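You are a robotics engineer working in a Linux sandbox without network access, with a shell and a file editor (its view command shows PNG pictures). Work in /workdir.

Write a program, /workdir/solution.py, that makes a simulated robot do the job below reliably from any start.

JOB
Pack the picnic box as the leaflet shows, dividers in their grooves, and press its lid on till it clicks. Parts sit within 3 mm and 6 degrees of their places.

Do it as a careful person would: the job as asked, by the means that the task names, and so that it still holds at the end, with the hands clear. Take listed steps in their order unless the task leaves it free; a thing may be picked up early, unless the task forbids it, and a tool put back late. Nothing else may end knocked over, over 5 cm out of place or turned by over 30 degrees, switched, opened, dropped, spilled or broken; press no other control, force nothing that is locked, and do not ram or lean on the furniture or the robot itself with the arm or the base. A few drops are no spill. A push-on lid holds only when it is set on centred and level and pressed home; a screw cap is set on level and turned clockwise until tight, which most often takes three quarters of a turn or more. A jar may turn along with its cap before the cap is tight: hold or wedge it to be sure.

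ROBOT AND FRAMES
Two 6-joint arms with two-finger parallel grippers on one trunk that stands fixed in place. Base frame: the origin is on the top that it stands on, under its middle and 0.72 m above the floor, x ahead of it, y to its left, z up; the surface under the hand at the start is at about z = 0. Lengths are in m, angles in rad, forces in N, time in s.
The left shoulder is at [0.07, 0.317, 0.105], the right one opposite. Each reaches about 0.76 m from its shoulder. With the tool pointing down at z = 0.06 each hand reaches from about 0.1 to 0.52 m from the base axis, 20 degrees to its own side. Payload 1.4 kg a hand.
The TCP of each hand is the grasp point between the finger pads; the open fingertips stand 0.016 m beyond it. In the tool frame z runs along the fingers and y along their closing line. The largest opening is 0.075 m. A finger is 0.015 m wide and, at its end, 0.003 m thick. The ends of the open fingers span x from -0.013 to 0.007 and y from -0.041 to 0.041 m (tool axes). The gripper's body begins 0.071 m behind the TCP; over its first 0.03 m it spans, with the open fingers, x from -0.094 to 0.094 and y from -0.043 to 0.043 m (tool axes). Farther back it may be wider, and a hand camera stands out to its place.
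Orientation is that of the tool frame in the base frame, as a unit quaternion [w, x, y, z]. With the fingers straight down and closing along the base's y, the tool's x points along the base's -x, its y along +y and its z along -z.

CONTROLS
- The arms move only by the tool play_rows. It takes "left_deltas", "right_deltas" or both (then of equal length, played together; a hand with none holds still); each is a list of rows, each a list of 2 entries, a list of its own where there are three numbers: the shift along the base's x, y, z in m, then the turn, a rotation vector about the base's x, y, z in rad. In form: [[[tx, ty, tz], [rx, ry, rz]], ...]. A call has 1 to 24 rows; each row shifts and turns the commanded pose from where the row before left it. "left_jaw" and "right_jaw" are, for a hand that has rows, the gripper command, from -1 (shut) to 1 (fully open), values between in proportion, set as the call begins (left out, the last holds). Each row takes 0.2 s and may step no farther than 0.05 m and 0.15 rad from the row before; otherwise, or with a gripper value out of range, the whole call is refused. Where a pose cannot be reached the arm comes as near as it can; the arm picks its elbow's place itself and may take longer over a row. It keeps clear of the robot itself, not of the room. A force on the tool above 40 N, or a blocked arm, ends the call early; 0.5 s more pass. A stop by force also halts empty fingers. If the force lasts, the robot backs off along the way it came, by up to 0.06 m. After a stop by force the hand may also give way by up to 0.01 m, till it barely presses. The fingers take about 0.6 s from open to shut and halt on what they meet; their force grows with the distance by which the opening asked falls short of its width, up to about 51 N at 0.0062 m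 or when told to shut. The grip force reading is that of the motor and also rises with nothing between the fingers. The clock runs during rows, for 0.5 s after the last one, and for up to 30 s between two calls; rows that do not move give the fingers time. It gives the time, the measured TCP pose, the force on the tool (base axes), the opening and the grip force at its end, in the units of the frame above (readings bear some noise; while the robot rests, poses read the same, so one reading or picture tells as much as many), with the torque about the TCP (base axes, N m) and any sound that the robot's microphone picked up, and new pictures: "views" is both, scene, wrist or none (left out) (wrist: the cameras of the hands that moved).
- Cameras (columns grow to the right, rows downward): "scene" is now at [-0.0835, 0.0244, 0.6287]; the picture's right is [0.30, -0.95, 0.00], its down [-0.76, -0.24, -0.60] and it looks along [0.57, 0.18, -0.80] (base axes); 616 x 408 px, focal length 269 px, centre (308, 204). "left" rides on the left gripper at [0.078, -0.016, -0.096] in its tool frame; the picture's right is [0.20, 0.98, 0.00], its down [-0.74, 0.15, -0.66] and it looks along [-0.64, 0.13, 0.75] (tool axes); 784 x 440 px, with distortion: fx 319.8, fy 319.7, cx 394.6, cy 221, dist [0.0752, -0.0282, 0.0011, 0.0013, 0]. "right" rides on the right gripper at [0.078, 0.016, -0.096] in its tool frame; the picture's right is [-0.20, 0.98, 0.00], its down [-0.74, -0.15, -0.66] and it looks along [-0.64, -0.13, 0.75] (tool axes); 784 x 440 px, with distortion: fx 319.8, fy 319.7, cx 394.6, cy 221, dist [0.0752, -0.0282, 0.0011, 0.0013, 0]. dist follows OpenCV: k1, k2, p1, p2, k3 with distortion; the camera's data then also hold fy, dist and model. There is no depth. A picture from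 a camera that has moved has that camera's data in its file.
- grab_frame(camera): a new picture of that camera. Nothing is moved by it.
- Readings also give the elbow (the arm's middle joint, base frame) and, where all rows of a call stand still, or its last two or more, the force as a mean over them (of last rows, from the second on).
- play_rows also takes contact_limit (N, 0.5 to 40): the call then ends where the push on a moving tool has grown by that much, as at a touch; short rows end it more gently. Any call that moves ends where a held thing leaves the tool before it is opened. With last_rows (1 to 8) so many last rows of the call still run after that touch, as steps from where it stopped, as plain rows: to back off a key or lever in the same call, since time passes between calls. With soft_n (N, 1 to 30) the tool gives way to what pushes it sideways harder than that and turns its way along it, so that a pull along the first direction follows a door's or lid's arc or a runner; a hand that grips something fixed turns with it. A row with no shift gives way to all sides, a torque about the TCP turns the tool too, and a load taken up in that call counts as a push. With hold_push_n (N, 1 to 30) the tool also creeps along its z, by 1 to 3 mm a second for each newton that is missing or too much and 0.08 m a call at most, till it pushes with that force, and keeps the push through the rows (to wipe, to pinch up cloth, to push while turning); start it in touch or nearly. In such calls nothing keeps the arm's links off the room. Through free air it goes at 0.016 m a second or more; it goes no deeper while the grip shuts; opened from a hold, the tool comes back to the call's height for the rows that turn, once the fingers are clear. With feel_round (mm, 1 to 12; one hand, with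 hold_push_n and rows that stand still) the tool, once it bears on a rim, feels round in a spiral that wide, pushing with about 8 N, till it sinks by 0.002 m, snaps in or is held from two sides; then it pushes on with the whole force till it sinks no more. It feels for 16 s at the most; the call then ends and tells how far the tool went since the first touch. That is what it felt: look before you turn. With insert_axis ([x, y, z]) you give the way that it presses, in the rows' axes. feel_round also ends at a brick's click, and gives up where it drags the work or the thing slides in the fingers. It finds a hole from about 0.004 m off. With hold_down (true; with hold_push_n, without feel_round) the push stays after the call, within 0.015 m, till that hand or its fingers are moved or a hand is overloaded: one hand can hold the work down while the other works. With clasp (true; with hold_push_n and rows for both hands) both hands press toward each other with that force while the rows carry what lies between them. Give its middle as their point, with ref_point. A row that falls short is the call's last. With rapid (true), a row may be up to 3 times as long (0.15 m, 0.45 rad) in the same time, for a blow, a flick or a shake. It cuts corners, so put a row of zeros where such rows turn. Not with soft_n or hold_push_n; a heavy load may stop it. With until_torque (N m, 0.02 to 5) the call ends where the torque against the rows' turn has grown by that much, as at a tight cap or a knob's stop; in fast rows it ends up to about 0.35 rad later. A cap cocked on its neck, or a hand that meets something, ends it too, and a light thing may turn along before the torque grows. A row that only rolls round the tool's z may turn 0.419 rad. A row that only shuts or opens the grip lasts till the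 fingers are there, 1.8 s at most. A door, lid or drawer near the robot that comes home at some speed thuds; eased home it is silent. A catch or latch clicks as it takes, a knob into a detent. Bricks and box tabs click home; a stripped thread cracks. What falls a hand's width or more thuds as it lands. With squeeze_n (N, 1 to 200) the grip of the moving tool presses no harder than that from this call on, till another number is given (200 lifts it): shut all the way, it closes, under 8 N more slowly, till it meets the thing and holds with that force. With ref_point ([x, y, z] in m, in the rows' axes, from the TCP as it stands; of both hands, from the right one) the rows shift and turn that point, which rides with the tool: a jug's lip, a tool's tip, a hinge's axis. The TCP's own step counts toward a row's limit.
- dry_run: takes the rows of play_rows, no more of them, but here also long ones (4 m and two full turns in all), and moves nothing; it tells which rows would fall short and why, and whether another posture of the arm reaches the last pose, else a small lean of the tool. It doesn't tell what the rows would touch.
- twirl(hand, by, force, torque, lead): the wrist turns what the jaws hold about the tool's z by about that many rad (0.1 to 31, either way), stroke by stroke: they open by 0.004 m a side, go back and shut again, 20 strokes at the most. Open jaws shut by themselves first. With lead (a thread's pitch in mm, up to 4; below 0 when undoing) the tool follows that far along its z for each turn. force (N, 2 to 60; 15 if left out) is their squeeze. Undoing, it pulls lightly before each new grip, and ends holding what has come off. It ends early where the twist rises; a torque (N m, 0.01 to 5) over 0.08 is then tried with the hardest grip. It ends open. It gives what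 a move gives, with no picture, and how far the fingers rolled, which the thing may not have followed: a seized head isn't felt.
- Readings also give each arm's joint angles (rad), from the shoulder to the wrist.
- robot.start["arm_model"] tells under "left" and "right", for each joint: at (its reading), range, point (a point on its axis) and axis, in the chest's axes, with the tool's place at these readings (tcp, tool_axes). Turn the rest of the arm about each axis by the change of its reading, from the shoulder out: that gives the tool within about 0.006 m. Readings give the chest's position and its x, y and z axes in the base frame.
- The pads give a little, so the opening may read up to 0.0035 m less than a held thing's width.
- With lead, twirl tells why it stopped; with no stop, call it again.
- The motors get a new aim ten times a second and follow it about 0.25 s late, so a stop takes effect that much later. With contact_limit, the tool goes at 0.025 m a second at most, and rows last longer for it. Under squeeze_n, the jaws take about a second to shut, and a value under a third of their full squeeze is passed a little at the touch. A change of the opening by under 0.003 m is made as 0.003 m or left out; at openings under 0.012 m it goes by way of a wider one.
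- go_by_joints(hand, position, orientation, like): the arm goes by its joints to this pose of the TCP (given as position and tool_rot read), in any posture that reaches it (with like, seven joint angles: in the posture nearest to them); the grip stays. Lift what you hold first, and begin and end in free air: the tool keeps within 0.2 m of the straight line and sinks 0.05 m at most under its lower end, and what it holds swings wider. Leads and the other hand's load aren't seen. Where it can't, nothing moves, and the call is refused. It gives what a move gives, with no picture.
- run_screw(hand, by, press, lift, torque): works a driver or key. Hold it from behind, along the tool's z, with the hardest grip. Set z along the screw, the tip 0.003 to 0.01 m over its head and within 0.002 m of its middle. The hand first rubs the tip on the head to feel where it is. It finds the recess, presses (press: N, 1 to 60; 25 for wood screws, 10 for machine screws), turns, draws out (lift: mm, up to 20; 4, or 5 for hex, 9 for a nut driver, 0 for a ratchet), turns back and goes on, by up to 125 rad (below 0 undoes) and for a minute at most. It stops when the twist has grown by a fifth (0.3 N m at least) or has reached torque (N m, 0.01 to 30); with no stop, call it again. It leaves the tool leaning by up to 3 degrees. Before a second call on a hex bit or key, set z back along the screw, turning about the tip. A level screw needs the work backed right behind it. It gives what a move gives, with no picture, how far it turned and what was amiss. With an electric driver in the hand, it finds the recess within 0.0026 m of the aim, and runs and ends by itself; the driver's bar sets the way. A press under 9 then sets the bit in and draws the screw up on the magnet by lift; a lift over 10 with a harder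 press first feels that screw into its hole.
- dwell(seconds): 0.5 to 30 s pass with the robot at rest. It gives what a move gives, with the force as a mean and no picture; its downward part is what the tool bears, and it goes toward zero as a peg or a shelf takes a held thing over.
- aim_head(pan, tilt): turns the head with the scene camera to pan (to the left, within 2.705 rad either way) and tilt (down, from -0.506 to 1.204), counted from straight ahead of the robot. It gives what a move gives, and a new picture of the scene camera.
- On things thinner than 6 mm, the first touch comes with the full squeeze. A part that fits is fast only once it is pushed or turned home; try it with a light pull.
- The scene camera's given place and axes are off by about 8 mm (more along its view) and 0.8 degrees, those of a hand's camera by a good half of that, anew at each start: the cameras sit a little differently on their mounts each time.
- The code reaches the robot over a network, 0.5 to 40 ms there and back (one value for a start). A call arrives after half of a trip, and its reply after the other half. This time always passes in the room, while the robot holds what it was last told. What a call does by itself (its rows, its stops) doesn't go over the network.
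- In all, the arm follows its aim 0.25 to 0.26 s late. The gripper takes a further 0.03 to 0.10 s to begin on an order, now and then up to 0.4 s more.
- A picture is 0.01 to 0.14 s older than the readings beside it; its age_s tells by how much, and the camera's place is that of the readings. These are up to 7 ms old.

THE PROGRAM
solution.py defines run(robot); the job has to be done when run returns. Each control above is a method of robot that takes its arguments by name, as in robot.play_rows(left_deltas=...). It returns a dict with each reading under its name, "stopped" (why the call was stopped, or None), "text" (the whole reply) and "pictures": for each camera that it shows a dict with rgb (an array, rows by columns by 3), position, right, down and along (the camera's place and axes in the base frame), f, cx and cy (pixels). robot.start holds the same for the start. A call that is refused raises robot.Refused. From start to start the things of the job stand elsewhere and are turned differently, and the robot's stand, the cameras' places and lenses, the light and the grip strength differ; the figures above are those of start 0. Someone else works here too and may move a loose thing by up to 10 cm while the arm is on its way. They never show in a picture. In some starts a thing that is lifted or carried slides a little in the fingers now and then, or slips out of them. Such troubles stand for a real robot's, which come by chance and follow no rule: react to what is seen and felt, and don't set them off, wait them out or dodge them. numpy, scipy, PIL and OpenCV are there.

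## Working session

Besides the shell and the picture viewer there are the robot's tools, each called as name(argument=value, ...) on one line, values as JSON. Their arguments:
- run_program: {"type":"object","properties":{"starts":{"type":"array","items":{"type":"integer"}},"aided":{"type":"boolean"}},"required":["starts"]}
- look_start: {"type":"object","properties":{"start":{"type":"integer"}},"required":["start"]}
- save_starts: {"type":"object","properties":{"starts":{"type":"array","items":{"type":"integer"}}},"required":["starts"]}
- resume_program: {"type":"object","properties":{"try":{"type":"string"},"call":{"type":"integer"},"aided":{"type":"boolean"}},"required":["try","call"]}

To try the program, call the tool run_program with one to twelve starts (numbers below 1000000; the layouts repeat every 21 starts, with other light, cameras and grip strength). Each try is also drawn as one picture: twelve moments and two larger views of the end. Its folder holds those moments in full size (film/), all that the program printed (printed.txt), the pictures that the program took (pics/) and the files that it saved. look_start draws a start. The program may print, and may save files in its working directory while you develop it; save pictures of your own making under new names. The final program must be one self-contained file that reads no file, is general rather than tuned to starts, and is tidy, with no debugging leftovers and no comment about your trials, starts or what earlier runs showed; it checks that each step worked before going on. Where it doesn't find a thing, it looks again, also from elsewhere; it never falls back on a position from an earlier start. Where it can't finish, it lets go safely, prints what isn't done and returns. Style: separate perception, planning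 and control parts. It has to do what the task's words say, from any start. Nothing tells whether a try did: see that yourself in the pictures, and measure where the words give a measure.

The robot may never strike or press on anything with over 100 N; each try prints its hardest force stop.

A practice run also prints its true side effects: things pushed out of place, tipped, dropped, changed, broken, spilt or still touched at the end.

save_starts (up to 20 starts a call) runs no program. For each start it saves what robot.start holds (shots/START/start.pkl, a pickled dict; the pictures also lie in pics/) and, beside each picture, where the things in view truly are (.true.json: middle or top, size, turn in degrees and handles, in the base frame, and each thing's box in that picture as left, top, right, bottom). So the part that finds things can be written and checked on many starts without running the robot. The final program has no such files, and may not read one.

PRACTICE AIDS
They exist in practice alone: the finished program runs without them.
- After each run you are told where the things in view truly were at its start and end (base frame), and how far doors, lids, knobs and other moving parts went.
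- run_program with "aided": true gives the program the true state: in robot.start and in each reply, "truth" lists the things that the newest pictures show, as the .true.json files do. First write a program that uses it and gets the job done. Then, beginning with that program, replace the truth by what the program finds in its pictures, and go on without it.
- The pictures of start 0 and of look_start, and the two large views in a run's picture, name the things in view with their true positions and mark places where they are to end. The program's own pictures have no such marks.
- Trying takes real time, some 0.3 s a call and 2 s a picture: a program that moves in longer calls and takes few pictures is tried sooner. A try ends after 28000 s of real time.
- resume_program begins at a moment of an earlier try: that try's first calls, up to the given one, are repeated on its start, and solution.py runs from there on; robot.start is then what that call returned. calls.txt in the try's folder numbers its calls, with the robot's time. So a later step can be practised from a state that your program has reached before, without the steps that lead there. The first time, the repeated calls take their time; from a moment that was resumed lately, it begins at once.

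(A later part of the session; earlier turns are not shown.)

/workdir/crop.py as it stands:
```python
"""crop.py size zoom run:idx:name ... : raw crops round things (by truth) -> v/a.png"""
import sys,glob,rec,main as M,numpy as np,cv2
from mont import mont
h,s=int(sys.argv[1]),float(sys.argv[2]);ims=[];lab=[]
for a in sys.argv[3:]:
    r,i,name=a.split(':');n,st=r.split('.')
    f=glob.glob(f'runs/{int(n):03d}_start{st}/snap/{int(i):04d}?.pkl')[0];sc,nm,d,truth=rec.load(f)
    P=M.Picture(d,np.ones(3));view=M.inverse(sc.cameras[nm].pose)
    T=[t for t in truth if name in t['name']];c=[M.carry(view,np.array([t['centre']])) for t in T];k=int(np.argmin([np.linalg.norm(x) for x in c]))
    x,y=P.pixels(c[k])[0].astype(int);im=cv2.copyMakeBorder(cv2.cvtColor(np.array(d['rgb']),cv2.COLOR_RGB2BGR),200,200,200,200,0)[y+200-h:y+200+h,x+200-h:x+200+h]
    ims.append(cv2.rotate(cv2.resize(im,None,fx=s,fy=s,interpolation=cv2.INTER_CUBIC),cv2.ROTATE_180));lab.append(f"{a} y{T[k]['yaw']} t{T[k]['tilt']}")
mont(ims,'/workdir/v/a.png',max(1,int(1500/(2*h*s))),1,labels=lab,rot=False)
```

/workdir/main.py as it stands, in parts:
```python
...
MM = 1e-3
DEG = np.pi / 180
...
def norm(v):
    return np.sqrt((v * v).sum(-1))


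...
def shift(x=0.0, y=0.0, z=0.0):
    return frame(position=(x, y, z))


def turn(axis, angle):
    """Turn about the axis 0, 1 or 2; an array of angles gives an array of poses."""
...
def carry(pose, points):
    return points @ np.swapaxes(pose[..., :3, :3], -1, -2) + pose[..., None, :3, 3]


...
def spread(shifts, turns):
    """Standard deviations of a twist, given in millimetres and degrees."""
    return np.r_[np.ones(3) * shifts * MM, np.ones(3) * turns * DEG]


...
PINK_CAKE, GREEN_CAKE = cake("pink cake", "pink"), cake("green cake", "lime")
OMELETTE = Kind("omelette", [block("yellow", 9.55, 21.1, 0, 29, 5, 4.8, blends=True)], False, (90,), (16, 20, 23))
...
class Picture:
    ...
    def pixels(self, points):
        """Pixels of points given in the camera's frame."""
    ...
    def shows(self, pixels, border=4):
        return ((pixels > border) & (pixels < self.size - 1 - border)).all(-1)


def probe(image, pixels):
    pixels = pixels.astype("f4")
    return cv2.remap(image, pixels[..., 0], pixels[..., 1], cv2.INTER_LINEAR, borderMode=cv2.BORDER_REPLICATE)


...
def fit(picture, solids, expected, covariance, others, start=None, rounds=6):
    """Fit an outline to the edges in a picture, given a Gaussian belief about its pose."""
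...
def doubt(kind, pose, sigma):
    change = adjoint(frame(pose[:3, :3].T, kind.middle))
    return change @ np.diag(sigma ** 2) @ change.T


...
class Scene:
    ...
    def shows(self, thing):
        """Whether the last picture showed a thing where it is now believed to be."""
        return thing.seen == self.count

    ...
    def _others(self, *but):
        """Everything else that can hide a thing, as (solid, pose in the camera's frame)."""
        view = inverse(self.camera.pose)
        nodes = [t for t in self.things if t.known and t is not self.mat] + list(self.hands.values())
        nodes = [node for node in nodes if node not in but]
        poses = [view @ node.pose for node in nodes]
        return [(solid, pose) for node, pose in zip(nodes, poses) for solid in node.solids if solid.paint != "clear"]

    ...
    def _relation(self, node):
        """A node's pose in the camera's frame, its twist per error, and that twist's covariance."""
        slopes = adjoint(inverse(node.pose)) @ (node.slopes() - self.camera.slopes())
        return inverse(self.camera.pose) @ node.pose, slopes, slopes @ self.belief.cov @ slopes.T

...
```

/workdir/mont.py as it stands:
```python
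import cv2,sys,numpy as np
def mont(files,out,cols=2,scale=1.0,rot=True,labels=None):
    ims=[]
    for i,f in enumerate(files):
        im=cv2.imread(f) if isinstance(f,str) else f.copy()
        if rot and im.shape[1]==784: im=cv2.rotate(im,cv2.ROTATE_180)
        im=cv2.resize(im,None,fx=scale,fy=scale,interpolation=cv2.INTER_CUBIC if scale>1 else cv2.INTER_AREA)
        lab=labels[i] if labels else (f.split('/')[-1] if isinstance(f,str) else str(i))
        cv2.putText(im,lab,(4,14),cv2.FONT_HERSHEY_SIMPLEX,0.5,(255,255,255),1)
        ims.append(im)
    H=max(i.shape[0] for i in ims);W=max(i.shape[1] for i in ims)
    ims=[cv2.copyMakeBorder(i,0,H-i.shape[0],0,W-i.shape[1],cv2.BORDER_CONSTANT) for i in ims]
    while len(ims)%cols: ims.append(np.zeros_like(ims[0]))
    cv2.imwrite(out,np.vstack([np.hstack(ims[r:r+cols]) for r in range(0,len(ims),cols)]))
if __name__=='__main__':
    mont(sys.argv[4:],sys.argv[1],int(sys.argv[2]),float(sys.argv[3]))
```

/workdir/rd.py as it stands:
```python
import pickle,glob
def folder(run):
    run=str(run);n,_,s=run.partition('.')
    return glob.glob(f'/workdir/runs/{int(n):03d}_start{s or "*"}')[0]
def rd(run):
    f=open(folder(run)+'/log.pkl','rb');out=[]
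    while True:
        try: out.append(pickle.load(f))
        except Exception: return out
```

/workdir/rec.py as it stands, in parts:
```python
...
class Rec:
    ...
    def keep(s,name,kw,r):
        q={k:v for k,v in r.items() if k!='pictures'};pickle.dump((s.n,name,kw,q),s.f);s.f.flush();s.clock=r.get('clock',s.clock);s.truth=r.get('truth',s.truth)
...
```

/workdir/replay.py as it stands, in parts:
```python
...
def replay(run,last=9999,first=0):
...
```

View /workdir/v/a.png

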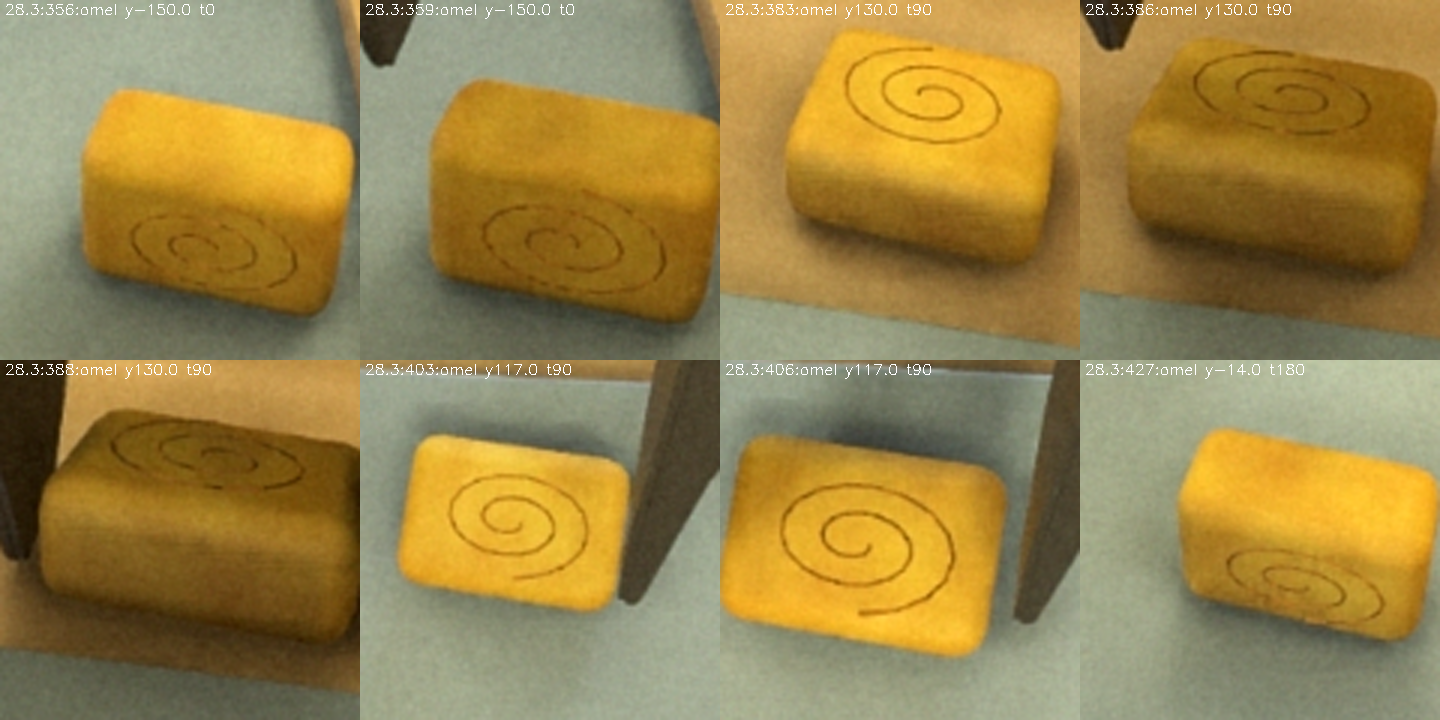

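```bash
cd /workdir; python3 lg.py 28.9 290 420; ls runs/028_start9/snap | grep -E "^0(3[0-7])" | tr '\n' ' '; python3 crop.py 50 3.5 28.13:336:cake 28.13:345:cake 28.13:348:cake 28.13:350:cake 28.13:368:cake 28.13:374:cake 28.13:280:cake 28.13:283:cake
```

```text
## 9 | 291 PC r22°> =aside | 319 PC l45°> =aside | 343 PC l0° =0.58 | 366 GC l1° =1.41[3.2 2.8 0.1 -0.3 0.5 0.] | 389 GC l1° =0.90[-0.5 2.6 0.2 -0.3 -0.1 0.] | 417 GC
0301r.pkl 0303r.pkl 0305r.pkl 0307r.pkl 0314r.pkl 0316r.pkl 0319r.pkl 0324l.pkl 0327l.pkl 0329l.pkl 0336l.pkl 0338l.pkl 0340l.pkl 0343l.pkl 0347l.pkl 0350l.pkl 0352l.pkl 0359l.pkl 0361l.pkl 0363l.pkl 0366l.pkl 0369l.pkl 0372l.pkl 0374l.pkl 
```

View /workdir/v/a.png

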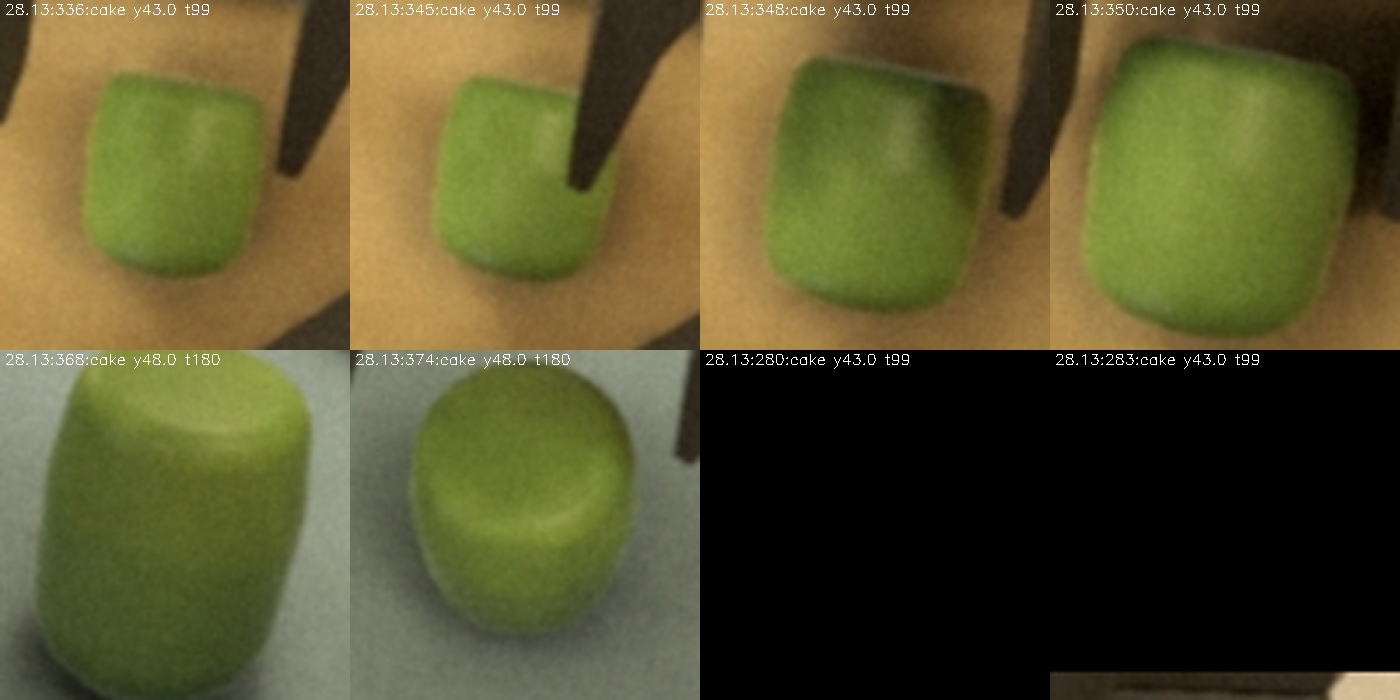

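```bash
cd /workdir; cat src/c_image.py; sed -n '/def _others/,/def _track/p' src/d_scene.py; cat replay.py
```

```text
# ======================================================================================
# Perception: pictures and outlines
# ======================================================================================

class Picture:
    """A white-balanced picture with its lens."""

    def __init__(self, data, gain):
        self.raw = data["rgb"]
        self.rgb = self.raw.astype("f4") * gain.astype("f4")
        self.focal = np.array([data["f"], data.get("fy", data["f"])])
        self.centre = np.array([data["cx"], data["cy"]])
        self.dist = np.array(data.get("dist", np.zeros(5)), float)
        self.size = np.array(self.raw.shape[1::-1])
        smooth = cv2.GaussianBlur(self.rgb, (3, 3), 0.6) / 255
        hue, saturation, value = cv2.split(cv2.cvtColor(smooth, cv2.COLOR_RGB2HSV))
        hue[hue > 300] -= 360
        saturation[hue > 140] *= -1
        self.hsv = hue, saturation, value
        self.field = 1.15 * (self.rays(np.array([(0, 0), self.size]))[:, :2] ** 2).sum(1).max()
        self._paints = {}

    def paint(self, name):
        """How well each pixel matches the paint, from 0 to 1."""
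        if name not in self._paints:
            match = np.ones(self.raw.shape[:2], "f4")
            for channel, bounds in zip(self.hsv, PAINTS[name]):
                if bounds:
                    a, b, c, d = bounds
                    match *= np.minimum((channel - a) / (b - a), (d - channel) / (d - c)).clip(0, 1)
            self._paints[name] = match
        return self._paints[name]

    def pixels(self, points):
        """Pixels of points given in the camera's frame."""
        xy = points[..., :2] / points[..., 2:].clip(1e-4)
        x, y = xy[..., 0], xy[..., 1]
        k1, k2, p1, p2, k3 = self.dist
        r2 = np.minimum(x * x + y * y, self.field)
        tangential = np.stack([2 * p1 * x * y + p2 * (r2 + 2 * x * x), p1 * (r2 + 2 * y * y) + 2 * p2 * x * y], -1)
        radial = 1 + r2 * (k1 + r2 * (k2 + r2 * k3))
        return (xy * radial[..., None] + tangential * (r2 < self.field)[..., None]) * self.focal + self.centre

    def rays(self, pixels):
        flat = ((pixels - self.centre) / self.focal).reshape(-1, 1, 2).astype(float)
        xy = cv2.undistortPoints(flat, np.eye(3), self.dist).reshape(-1, 2)
        return np.c_[xy, np.ones(len(xy))]

    def shows(self, pixels, border=4):
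        return ((pixels > border) & (pixels < self.size - 1 - border)).all(-1)


def probe(image, pixels):
    pixels = pixels.astype("f4")
    return cv2.remap(image, pixels[..., 0], pixels[..., 1], cv2.INTER_LINEAR, borderMode=cv2.BORDER_REPLICATE)


def silhouette(picture, solid, pose, spacing, near=0.02):
    """Points on a piece's outline (camera frame) and their outward normals in the picture."""
    sight = solid.edges.mean(1) + pose[:3, 3] @ pose[:3, :3]
    gloss = solid.gloss * (norm(pose[:3, 3]) < 0.35)
    seen = (solid.sides @ sight[:, :, None])[..., 0] < -gloss * norm(sight)[:, None] * abs(solid.sides[..., 1])
    ends = carry(pose, solid.edges[seen[:, 0] != seen[:, 1]])
    flipped = seen[seen[:, 0] != seen[:, 1], 1]
    ends[flipped] = ends[flipped, ::-1]
    ends = ends[ends[..., 2].max(1) > near]
    if not len(ends):
        return np.zeros((0, 3)), np.zeros((0, 2))
    way = ends[:, ::-1] - ends
    ends = ends + way * ((near - ends[..., 2:]).clip(0) / way[..., 2:].clip(1e-9))
    flat = ends[..., :2] / ends[..., 2:]
    length = norm(flat[:, 1] - flat[:, 0]) * picture.focal[0]
    spacing = np.clip(length.sum() / 40, 1, spacing)
    order = np.argsort(np.arctan2(*(flat.mean(1) - flat.mean((0, 1))).T))
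    marks = np.r_[0, np.cumsum(np.maximum(length[order] / spacing, 4 * (gloss > 0)))]
    along = np.arange(0.5, marks[-1])
    i = np.searchsorted(marks, along, "right") - 1
    a, b = ends[order[i], 0], ends[order[i], 1]
    t = ((along - marks[i]) / (marks[i + 1] - marks[i]))[:, None]
    t = t / b[:, 2:] / ((1 - t) / a[:, 2:] + t / b[:, 2:])
    points = a + (b - a) * t
    pixels = picture.pixels(points)
    tangent = picture.pixels(points + (b - a) * 1e-3) - pixels
    normals = tangent[:, ::-1] * (-1, 1) / norm(tangent)[:, None].clip(1e-12)
    keep = picture.shows(pixels)
    return points[keep], normals[keep]


def contour(picture, solid, pose, spacing):
    """A piece's outline with its normals and shades; a wall seen from outside shows the lit inner edge of its rim."""
    def facing(points):
        local = carry(inverse(pose), points)
        excess = abs(local[:, :2]) - (solid.high[:2] - solid.high[:2].min())
        out = np.sign(local[:, :2]) * (excess / solid.high[:2].min()).clip(0) ** (1 if solid.layers[0, 3] > 0.01 else 9)
        return -((out / norm(out)[:, None]) @ pose[:3, :2].T * points).sum(1) / norm(points), local[:, 2]

    points, normals = silhouette(picture, solid, pose, spacing)
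    if not solid.wall or norm(pose[:3, 3]) > 0.35:
        return points, normals, np.full(len(points), SHADES.get(solid.paint, 0))
    sine, height = facing(points)
    keep = (height > 3 * MM) | (sine > 0.45)
    rim, inward = silhouette(picture, solid.mouth, pose, spacing)
    sharp = facing(rim)[0] > 0
    return (np.vstack([points[keep], rim[sharp]]), np.vstack([normals[keep], -inward[sharp]]),
            np.repeat([SHADES.get(solid.paint, 0), 1], [keep.sum(), sharp.sum()]))


def hidden(points, others, margin):
    """Which points (camera frame) lie behind one of the (solid, pose) pairs."""
    covered = np.zeros(len(points), bool)
    if not others or not len(points):
        return covered
    poses = np.array([pose for _, pose in others])
    centres = carry(poses, np.array([solid.centre for solid, _ in others])[:, None])
    share = ((centres * points).sum(-1) / (points * points).sum(1)).clip(0, 1)
    near = norm(points * share[..., None] - centres) < np.array([[solid.radius + margin] for solid, _ in others])
    for i in np.flatnonzero(near.any(1)):
        back = inverse(poses[i])
        covered[near[i]] |= others[i][0].blocks(back[:3, 3], carry(back, points[near[i]]), margin)
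    return covered


class Outline:
    """The visible outline of a thing in a picture, as points fixed to the thing."""

    def __init__(self, picture, solids, pose, others, spacing=4.0):
        self.picture, self.blends = picture, solids[0].blends
        found = []
        for solid in (s for s in solids if s.paint in PAINTS):
            points, normals, shades = contour(picture, solid, pose, spacing)
            beside = points + np.c_[normals, np.zeros(len(points))] * points[:, 2:] * 2 / picture.focal[0]
            mates = [(s, pose) for s in solids if s is not solid and s.paint != "clear"]
            alike = [(s, p) for s, p in mates if s.paint in (solid.paint, "plain")]
            alike += [(s, p) for s, p in others if solid.paint == "dark" and s.paint in ("grey", "plain")]
            keep = ~hidden(points, mates, -0.3 * MM) & ~hidden(beside * 3, alike, 0.0)
            keep &= ~hidden(points * (1 - 4 * MM / norm(points))[:, None], others, 0.8 * MM)
            if solid.capped:
                keep &= carry(inverse(pose), points)[:, 2] < solid.high[2] - 1.5 * MM
            found.append((points[keep], normals[keep], shades[keep, None], np.full(keep.sum(), solid.paint)))
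        points, self.normals, self.shades, self.paints = (np.concatenate(c) for c in zip(*found))
        self.points = carry(inverse(pose), points)
        self.pixels = picture.pixels(points)

    def __len__(self):
        return len(self.points)

    def paint_at(self, pixels):
        """The match of each point's own paint at pixels shaped (points, any, 2)."""
        match = np.zeros(pixels.shape[:2], "f4")
        for name in set(self.paints):
            rows = self.paints == name
            match[rows] = probe(self.picture.paint(name), pixels[rows])
        return match

    def contrast(self, offsets, gap):
        """How well the outline parts its paint from the rest when moved by each offset."""
        pixels, across = self.pixels[:, None] + offsets, self.normals[:, None] * gap
        inside, outside = self.paint_at(pixels - across), self.paint_at(pixels + across)
        if self.blends:
            step = probe(self.picture.rgb, pixels - across) - probe(self.picture.rgb, pixels + across)
            outside *= 1 - 0.6 * inside * (norm(step) / 20).clip(0, 1)
        return (inside - outside).mean(0)

    def slopes(self, pose):
        """How far each point moves outward, in pixels, per twist of the thing."""
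        moves = np.concatenate([np.broadcast_to(np.eye(3)[:, None], (3, len(self), 3)),
                                np.cross(np.eye(3)[:, None], self.points)])
        moved = self.picture.pixels(carry(pose, self.points + 1e-5 * moves))
        return ((moved - self.picture.pixels(carry(pose, self.points))) * self.normals).sum(-1).T / 1e-5

    def edges(self, reach):
        """The likeliest edge within reach pixels of each point: its pixel and its strength."""
        limit = np.ceil(reach.max()) + 2
        steps = np.arange(-limit, limit + 0.1, 0.5)
        lines = self.pixels[:, None] + self.normals[:, None] * steps[:, None]
        sideways = self.normals[:, None, ::-1] * (1, -1)
        colour = sum(probe(self.picture.rgb, lines + sideways * k) for k in (-1, 0, 1)) / 3
        match = self.paint_at(lines)
        change = colour[:, 2:] - colour[:, :-2]
        jump = norm(change)
        middle, steps = jump[:, 3:-3], steps[4:-4]
        peak = (middle >= jump[:, 2:-4]) & (middle > jump[:, 4:-2]) & self.picture.shows(lines[:, 4:-4], 2)
        light = np.log(colour.sum(-1) + 30)
        shade = (self.shades * (light[:, 2:-6] - light[:, 6:-2]) - 0.03).clip(0, 0.35)
        paint = np.maximum(match[:, :-8], match[:, 2:-6]) * (1 - np.where(self.shades, 1, 0.75) * match[:, 8:])
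        unpainted = 0.18 * (reach[:, None] < 5)
        strength = peak * np.maximum(np.maximum(paint, shade), unpainted) * (middle / 14).clip(0, 1)
        best = (strength * (1 - 0.7 * (steps / reach[:, None]) ** 2).clip(0)).argmax(1)
        rows, window = np.arange(len(self)), np.arange(-3, 4)
        near = change[rows[:, None], best[:, None] + 3 + window]
        weight = (near * near[:, 3:4]).sum(-1)
        weight = (weight - 0.4 * weight[:, 3:4]).clip(0) + 1e-9
        offset = steps[best] + 0.5 * (weight * window).sum(1) / weight.sum(1)
        return self.pixels + self.normals * offset[:, None], strength[rows, best] * (abs(steps[best]) < reach)


@dataclass
class Match:
    """A thing's pose in the camera's frame, and what the edges alone say of its twist."""
    pose: np.ndarray
    information: np.ndarray
    pull: np.ndarray
    support: float      # share of the outline that lies on an edge
    contrast: float     # share of it that parts the thing's paint from the rest
    count: int


def slide_onto(picture, solids, pose, others, reach):
    """Move a pose across the picture to where its outline fits best; gives (pose, contrast)."""
    outline = Outline(picture, solids, pose, others, spacing=8.0)
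    if len(outline) < 8:
        return pose, 0.0
    offset = np.zeros(2)
    for pitch in (max(reach / 8, 1.0), max(reach / 24, 0.5)):
        span = np.arange(-reach, reach + 0.01, pitch)
        offsets = np.stack(np.meshgrid(span, span), -1).reshape(-1, 2)
        scores = outline.contrast(offset + offsets, max(1.2, 0.7 * pitch))
        best = np.argmax(scores * (1 - 0.1 * (norm(offsets) / reach) ** 2))
        offset, reach = offset + offsets[best], pitch
    middle = carry(pose, outline.points).mean(0)
    ray = picture.rays(picture.pixels(middle) + offset)[0]
    return shift(*(ray * norm(middle) / norm(ray) - middle)) @ pose, scores[best]


def fit(picture, solids, expected, covariance, others, start=None, rounds=6):
    """Fit an outline to the edges in a picture, given a Gaussian belief about its pose."""
    pose = expected if start is None else start
    prior = np.zeros((7, 7))
    prior[:6, :6], prior[6, 6] = np.linalg.inv(covariance + 1e-12 * np.eye(6)), 1 / 0.25 ** 2
    widest, swell, match = 60.0 if start is None else 10.0, 0.0, None
    for _ in range(rounds):
        outline = Outline(picture, solids, pose, others)
        if len(outline) < 8:
            return None
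        slopes = outline.slopes(pose)
        reach = (3 * np.sqrt(((slopes @ covariance) * slopes).sum(1)) + 1.5).clip(2.5, widest)
        edges, strength = outline.edges(reach)
        slopes = np.c_[slopes, np.ones(len(outline))]
        for scale in np.geomspace(reach.mean() / 2, max(reach.mean() / 8, 0.35), 5):
            miss = ((edges - picture.pixels(carry(pose, outline.points))) * outline.normals).sum(1) - swell
            weight = strength / (1 + (miss / scale) ** 2 / 2) ** 2 / (0.3 + scale) ** 2
            information, pull = slopes.T @ (slopes * weight[:, None]), slopes.T @ (weight * miss)
            away = np.r_[twist_of(inverse(expected) @ pose), swell]
            step = np.linalg.solve(information + prior, pull - prior @ away)
            pose, swell = pose @ twisted(step[:6]), swell + step[6]
        pull += information @ away
        share = information[:6, 6] / (information[6, 6] + prior[6, 6])
        match = Match(pose, information[:6, :6] - np.outer(share, information[6, :6]), pull[:6] - share * pull[6],
                      np.mean((abs(miss) < 1.0) & (strength > 0.1)), outline.contrast(np.zeros((1, 2)), 1.5)[0],
                      len(outline))
        match.dbg = outline, edges, strength, miss, swell  #DEV
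        if reach.max() <= 2.5 and abs(slopes @ step).max() < 0.15:
            break
        widest = max(2.5, min(widest, reach.max()) / 2.2)
    return match


    def _others(self, *but):
        """Everything else that can hide a thing, as (solid, pose in the camera's frame)."""
        view = inverse(self.camera.pose)
        nodes = [t for t in self.things if t.known and t is not self.mat] + list(self.hands.values())
        nodes = [node for node in nodes if node not in but]
        poses = [view @ node.pose for node in nodes]
        return [(solid, pose) for node, pose in zip(nodes, poses) for solid in node.solids if solid.paint != "clear"]

    def _limbs(self):
        view = inverse(self.camera.pose)
        return [(solid, view @ hand.linkage.links(hand.joints)[link]) for hand in self.hands.values() for link, solid in LIMBS]

    def _relation(self, node):
        """A node's pose in the camera's frame, its twist per error, and that twist's covariance."""
        slopes = adjoint(inverse(node.pose)) @ (node.slopes() - self.camera.slopes())
        return inverse(self.camera.pose) @ node.pose, slopes, slopes @ self.belief.cov @ slopes.T

    def _on_level(self, pixels, height):
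        """Where the sight lines through pixels meet a level plane."""
        eye = self.camera.pose
        rays = self.picture.rays(np.asarray(pixels, float)) @ eye[:3, :3].T
        return eye[:3, 3] + rays * ((height - eye[2, 3]) / rays[:, 2:].clip(max=-1e-3))

    def _blobs(self, mask, height, least):
        """The patches of a mask, each as a sample of its points on a level plane and its area there."""
        count, labels, stats, _ = cv2.connectedComponentsWithStats(mask.astype("u1"))
        for label in range(1, count):
            x, y, width, rows, size = stats[label]
            if size >= least:
                pixels = np.argwhere(labels[y:y + rows, x:x + width] == label)[::size // 1500 + 1, ::-1] + (x, y)
                points = self._on_level(pixels, height)
                depth = carry(inverse(self.camera.pose), points)[:, 2].mean()
                yield points, size * (depth / self.picture.focal[0]) ** 2

    def _balance(self, name):
        """Set the camera's white balance from the bare mat; tells whether it changed."""
        grid = np.stack(np.meshgrid(np.arange(-0.38, 0.39, 0.01), np.arange(-0.13, 0.14, 0.01), [0.006]), -1)
        points = carry(inverse(self.camera.pose) @ self.mat.pose, grid.reshape(-1, 3))
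        points = points[self.picture.shows(self.picture.pixels(points))]
        points = points[~hidden(points, self._others(self.mat), 8 * MM)]
        pixels = self.picture.pixels(points)[None]
        bare = probe(self.picture.paint("mat"), pixels)[0] > 0.2 if len(points) else np.zeros(0, bool)
        if bare.sum() < 120:
            return False
        gain = MAT_COLOUR / np.median(probe(self.picture.raw, pixels)[0][bare], axis=0)
        changed = abs(gain / self.gains[name] - 1).max() > 0.05
        self.gains[name] = (gain + self.gains[name]) / 2 if self.close and not changed else gain
        return changed

    # ---- following known things -------------------------------------------------------

    def _accept(self, match, slopes, pose, middle, radius):
        """Fuse a match, allowing for small faults of the shape and the lens."""
        blur = 0.12 * MM + 0.15 * norm((pose @ shift(*middle))[:3, 3]) / self.picture.focal[0]
        change = adjoint(shift(*middle))
        floor = change @ np.diag(np.repeat([blur, blur / radius], 3) ** 2) @ change.T
        soften = np.linalg.inv(np.eye(6) + match.information @ floor)
        self.belief.update(slopes, soften @ match.information, soften @ match.pull)

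    def _calibrate(self):
        """Learn from the fingers how a hand's camera sits on its mount."""
        hand = self.camera.parent
        if hand is None or hand.width < 20 * MM or np.trace(self.belief.cov[self.camera.slot, self.camera.slot]) < 1e-6:
            return
        pose, slopes, covariance = self._relation(hand)
        match = fit(self.picture, hand.solids, pose, covariance, self._others(hand), rounds=7)
        self.fits.append(("fingers", match))  #DEV
        if match and match.count > 120 and match.support > 0.8:
            self._accept(match, slopes, pose, np.zeros(3), 0.05)

    def _regain(self):
        """If the mat is out of place in a hand's picture, see whether the arm stands higher or lower than believed."""
        hand, others, belief = self.camera.parent, self._others(self.mat), self.belief
        match = hand and self._track(self.mat, others)
        if not match or match.count < 60 or match.support > 0.55:
            return
        best, plain, cov = (0.75, belief.mean.copy(), belief.cov.copy()), belief.mean.copy(), belief.cov
        belief.fade(hand.play, np.ones(6), np.diag((np.array([0.5, 1.5, 1.5, 1.5, 0.5, 0.5]) * DEG) ** 2))
        for droop in (0, -1.5, 1.5, -3, 3):
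            belief.mean[hand.play] = plain[hand.play] + droop * DEG * np.array([0, 1, 1, 1, 0, 0])
            match = self._track(self.mat, others)
            if match and match.count > 60 and match.support > best[0]:
                best = match.support, belief.mean.copy(), cov
        _, belief.mean, belief.cov = best
        self.fits.append(("REGAIN %.2f" % best[0], match))  #DEV

    def _track(self, thing, others, slack=np.zeros(6)):
"""replay.py run [first last] : rerun the perception over a run's log, from the checkpoint before first"""
import sys,glob,time,pickle,rec
import main as M
from main import *
from rd import rd,folder
NAME={'roll':'seaweed rice roll','blue cup':'fluted cup','red cup':'fluted cup','pink cake':'rice cake','green cake':'rice cake','omelette':'omelette slice','bottle':'sauce bottle','lid':'snap lid','box':'picnic box'}
def replay(run,last=9999,first=0):
    d=folder(run);L=rd(run);sc=None
    cp=max([int(f[-8:-4]) for f in glob.glob(d+'/snap/cp*.pkl') if int(f[-8:-4])<=first],default=0)
    def look(n):
        for f in glob.glob(f'{d}/snap/{n:04d}?.pkl'):
            yield rec.load(f)
    if cp: sc=rec.load(f'{d}/snap/cp{cp:04d}.pkl').scene
    for n,name,kw,r in L:
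        if n>last: return
        if cp and n<=cp: continue
        if name=='event':
            getattr(sc,kw)(*[sc.things[v] if k=='T' else sc.hands[v] if k=='H' else v for k,v in r]);continue
        if name=='start':
            s=int(d.split('start')[-1]);old,nm,data,tr=next(look(0));st=dict(r);st['pictures']={}
            for h in HANDS:
                P=old.hands[h].reading@old.hands[h].camera.base;st['pictures'][h]=dict(right=P[:3,0],down=P[:3,1],along=P[:3,2],position=P[:3,3])
            sc=Scene(st)
        elif name not in('grab_frame','dry_run'): sc.read(r)
        for old,nm,data,truth in look(n):
            sc.focus=None if old.focus is None else sc.things[old.things.index(old.focus)]
            sc.parts[:]=[sc.things[old.things.index(t)] for t in old.parts]
            t=time.time();sc.observe(nm,data);sc.dt=time.time()-t;yield n,nm,sc,truth
def short(k): return k if k=='WIDE' else ''.join(w[0] for w in k.split()[:2]).upper()+'*'*('found' in k) if ' ' in k.split(' found')[0] else k.split()[0][:3]+'*'*('found' in k)
def inbox(sc,t,truth):
    """estimated and true middle in the box frame, mm"""
    b=[x for x in truth or [] if x['name']=='picnic box']
    if not b or not t.known: return None
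    B=shift(*b[0]['centre'][:2],.006)@turn(2,b[0]['yaw']*DEG);e=carry(inverse(sc.box.pose),t.middle[None])[0]
    c=[(carry(inverse(B),np.array([x['centre']]))[0],x) for x in truth if x['name']==NAME.get(t.kind.name,t.kind.name)]
    if not c: return None
    p,x=min(c,key=lambda q:norm(q[0]-e));return e*1e3,p*1e3,x
def fmt(v): return '('+' '.join('%.1f'%x for x in v)+')'
if __name__=='__main__':
    a=[int(x) for x in sys.argv[2:]]+[0,9999][len(sys.argv)-2:]
    for n,nm,sc,truth in replay(sys.argv[1],a[1],a[0]):
        if n>=a[0]:
            t=sc.focus;q=t and t is not sc.box and inbox(sc,t,truth)
            ex=f" {'H' if isinstance(t.parent,Hand) else 'B' if t.parent else 'T'} err{fmt(q[0]-q[1])} true{fmt(q[1])} t{np.arccos(min(1,abs(t.pose[2,2])))/DEG:.0f}/{q[2]['tilt']}" if q else ''
            print(n,nm[0]+ex,' '.join(f'{short(k)}{m.support*100:.0f}' if m else k for k,m in sc.fits if (m or k=='WIDE') and k!='mat'),flush=True)
```

```bash
cd /workdir; cat > a.py <<'E'
from replay import *
def merit(m):
    o,e,st,miss,sw=m.dbg
    return np.mean((st>.1)/(1+(miss/.4)**2))
for run,a,b,kind in (('28.13',331,351,GREEN_CAKE),('28.9',291,330,PINK_CAKE),('28.13',363,377,GREEN_CAKE),('28.13',278,288,PINK_CAKE),('28.9',366,375,GREEN_CAKE)):
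  print(run)
  for n,nm,sc,truth in replay(run,b,a):
    t=[x for x in sc.parts if x.kind is kind][0]
    if n<a or not sc.shows(t) or isinstance(t.parent,Hand): continue
    T=min((x for x in truth if 'cake' in x['name']),key=lambda x:norm(np.array(x['centre'])-t.middle))
    pose,_,cov=sc._relation(t);out=[]
    for f in(0,np.pi):
        p=pose@shift(*kind.middle)@turn(1,f)@shift(*-kind.middle)
        m=fit(sc.picture,kind.solids,p,doubt(kind,np.eye(4),spread(1.5,8)),sc._others(t))
        out.append('%.2f %.2f n%d tilt %.0f'%(m.support,merit(m),m.count,np.arccos((sc.camera.pose@m.pose)[2,2])/DEG))
    print(n,'true',T['tilt'],'est %.0f'%(np.arccos(t.pose[2,2])/DEG),'d %.0f'%(norm(pose[:3,3])*1e3),'ax %.2f'%(pose[:3,2]@pose[:3,3]/norm(pose[:3,3])),out)
E
python3 a.py
```

```text
28.13
336 true 99 est 87 d 194 ax -0.15 ['0.64 0.40 n47 tilt 86', '0.74 0.47 n47 tilt 92']
340 true 99 est 78 d 175 ax -0.26 ['0.81 0.50 n42 tilt 77', '0.85 0.60 n41 tilt 103']
345 true 99 est 79 d 205 ax -0.25 ['0.68 0.46 n37 tilt 77', '0.78 0.60 n37 tilt 102']
348 true 99 est 78 d 168 ax -0.28 ['0.73 0.46 n55 tilt 77', '0.82 0.53 n56 tilt 103']
350 true 99 est 78 d 145 ax -0.29 ['0.77 0.52 n65 tilt 72', '0.72 0.49 n65 tilt 109']
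28.9
294 true 99 est 103 d 201 ax 0.79 ['0.98 0.79 n43 tilt 104', '0.98 0.70 n42 tilt 77']
298 true 99 est 101 d 202 ax -0.50 ['0.86 0.65 n50 tilt 102', '0.82 0.63 n50 tilt 74']
301 true 99 est 101 d 172 ax -0.54 ['0.82 0.57 n56 tilt 104', '0.84 0.56 n57 tilt 74']
303 true 99 est 101 d 152 ax -0.66 ['0.63 0.49 n63 tilt 98', '0.63 0.51 n63 tilt 80']
305 true 99 est 100 d 152 ax -0.65 ['0.73 0.49 n62 tilt 96', '0.81 0.56 n63 tilt 77']
307 true 99 est 100 d 152 ax -0.65 ['0.78 0.58 n63 tilt 98', '0.86 0.59 n63 tilt 77']
319 true 99 est 102 d 189 ax -0.44 ['1.00 0.81 n53 tilt 102', '1.00 0.60 n53 tilt 84']
324 true 99 est 100 d 206 ax -0.05 ['1.00 0.83 n43 tilt 97', '0.91 0.58 n43 tilt 75']
327 true 99 est 100 d 177 ax -0.07 ['1.00 0.77 n51 tilt 97', '0.82 0.55 n51 tilt 77']
329 true 99 est 99 d 139 ax -0.13 ['0.94 0.63 n66 tilt 98', '0.85 0.55 n66 tilt 75']
28.13
368 true 180 est 1 d 159 ax -0.57 ['0.66 0.45 n71 tilt 8', '0.99 0.64 n72 tilt 178']
371 true 180 est 1 d 190 ax -0.92 ['0.84 0.65 n49 tilt 4', '0.84 0.56 n49 tilt 173']
374 true 180 est 1 d 170 ax -0.89 ['0.80 0.52 n55 tilt 1', '0.89 0.67 n56 tilt 176']
376 true 180 est 1 d 154 ax -0.86 ['0.80 0.50 n61 tilt 3', '0.87 0.59 n62 tilt 176']
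28.13
280 true 0 est 4 d 197 ax -0.92 ['1.00 0.73 n48 tilt 1', '1.00 0.80 n48 tilt 177']
283 true 0 est 3 d 173 ax -0.89 ['0.96 0.68 n54 tilt 1', '0.96 0.75 n55 tilt 176']
285 true 0 est 3 d 155 ax -0.86 ['0.97 0.73 n61 tilt 1', '1.00 0.74 n61 tilt 178']
28.9
369 true 0 est 2 d 198 ax -0.92 ['0.98 0.77 n47 tilt 2', '0.89 0.60 n47 tilt 175']
372 true 0 est 2 d 175 ax -0.88 ['0.91 0.71 n54 tilt 2', '0.85 0.58 n53 tilt 176']
374 true 0 est 2 d 158 ax -0.86 ['0.93 0.70 n59 tilt 2', '0.92 0.75 n60 tilt 178']
```

```bash
cd /workdir; cat > a.py <<'E'
from replay import *
from mont import mont
import pickle
ims=[];lab=[];keep=[]
for run,a,b in (('28.3',353,364),('28.3',380,431),('28.13',392,402),('28.13',415,425),('28.1',400,470),('28.5',330,420)):
  k=0
  for n,nm,sc,truth in replay(run,b,a):
    t=sc.focus
    if n<a or not t or t.kind is not OMELETTE or not sc.shows(t) or t.parent: continue
    T=min((x for x in truth if 'omel' in x['name']),key=lambda x:norm(np.array(x['centre'])-t.middle))
    pose=sc._relation(t)[0];side=-np.sign(pose[:3,0]@pose[:3,3])
    s,z=np.meshgrid(np.arange(-21,21.1,.25),np.arange(29,-.1,-.25))
    pts=np.stack([0*s+side*9.55,side*s,z],-1)*MM
    im=probe(sc.picture.rgb,sc.picture.pixels(carry(pose,pts.reshape(-1,3))).reshape(s.shape+(2,)))
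    ims.append(im.clip(0,255).astype('u1')[...,::-1].copy());lab.append(f"{run} {n} t{T['tilt']} {side:+.0f} {(t.pose[2,2]):.0f}");keep.append((run,n,im))
mont(ims,'/workdir/v/a.png',9,1,labels=lab,rot=False);pickle.dump(keep,open('v/sp.pkl','wb'))
E
python3 a.py
```

```text
(no output)
```

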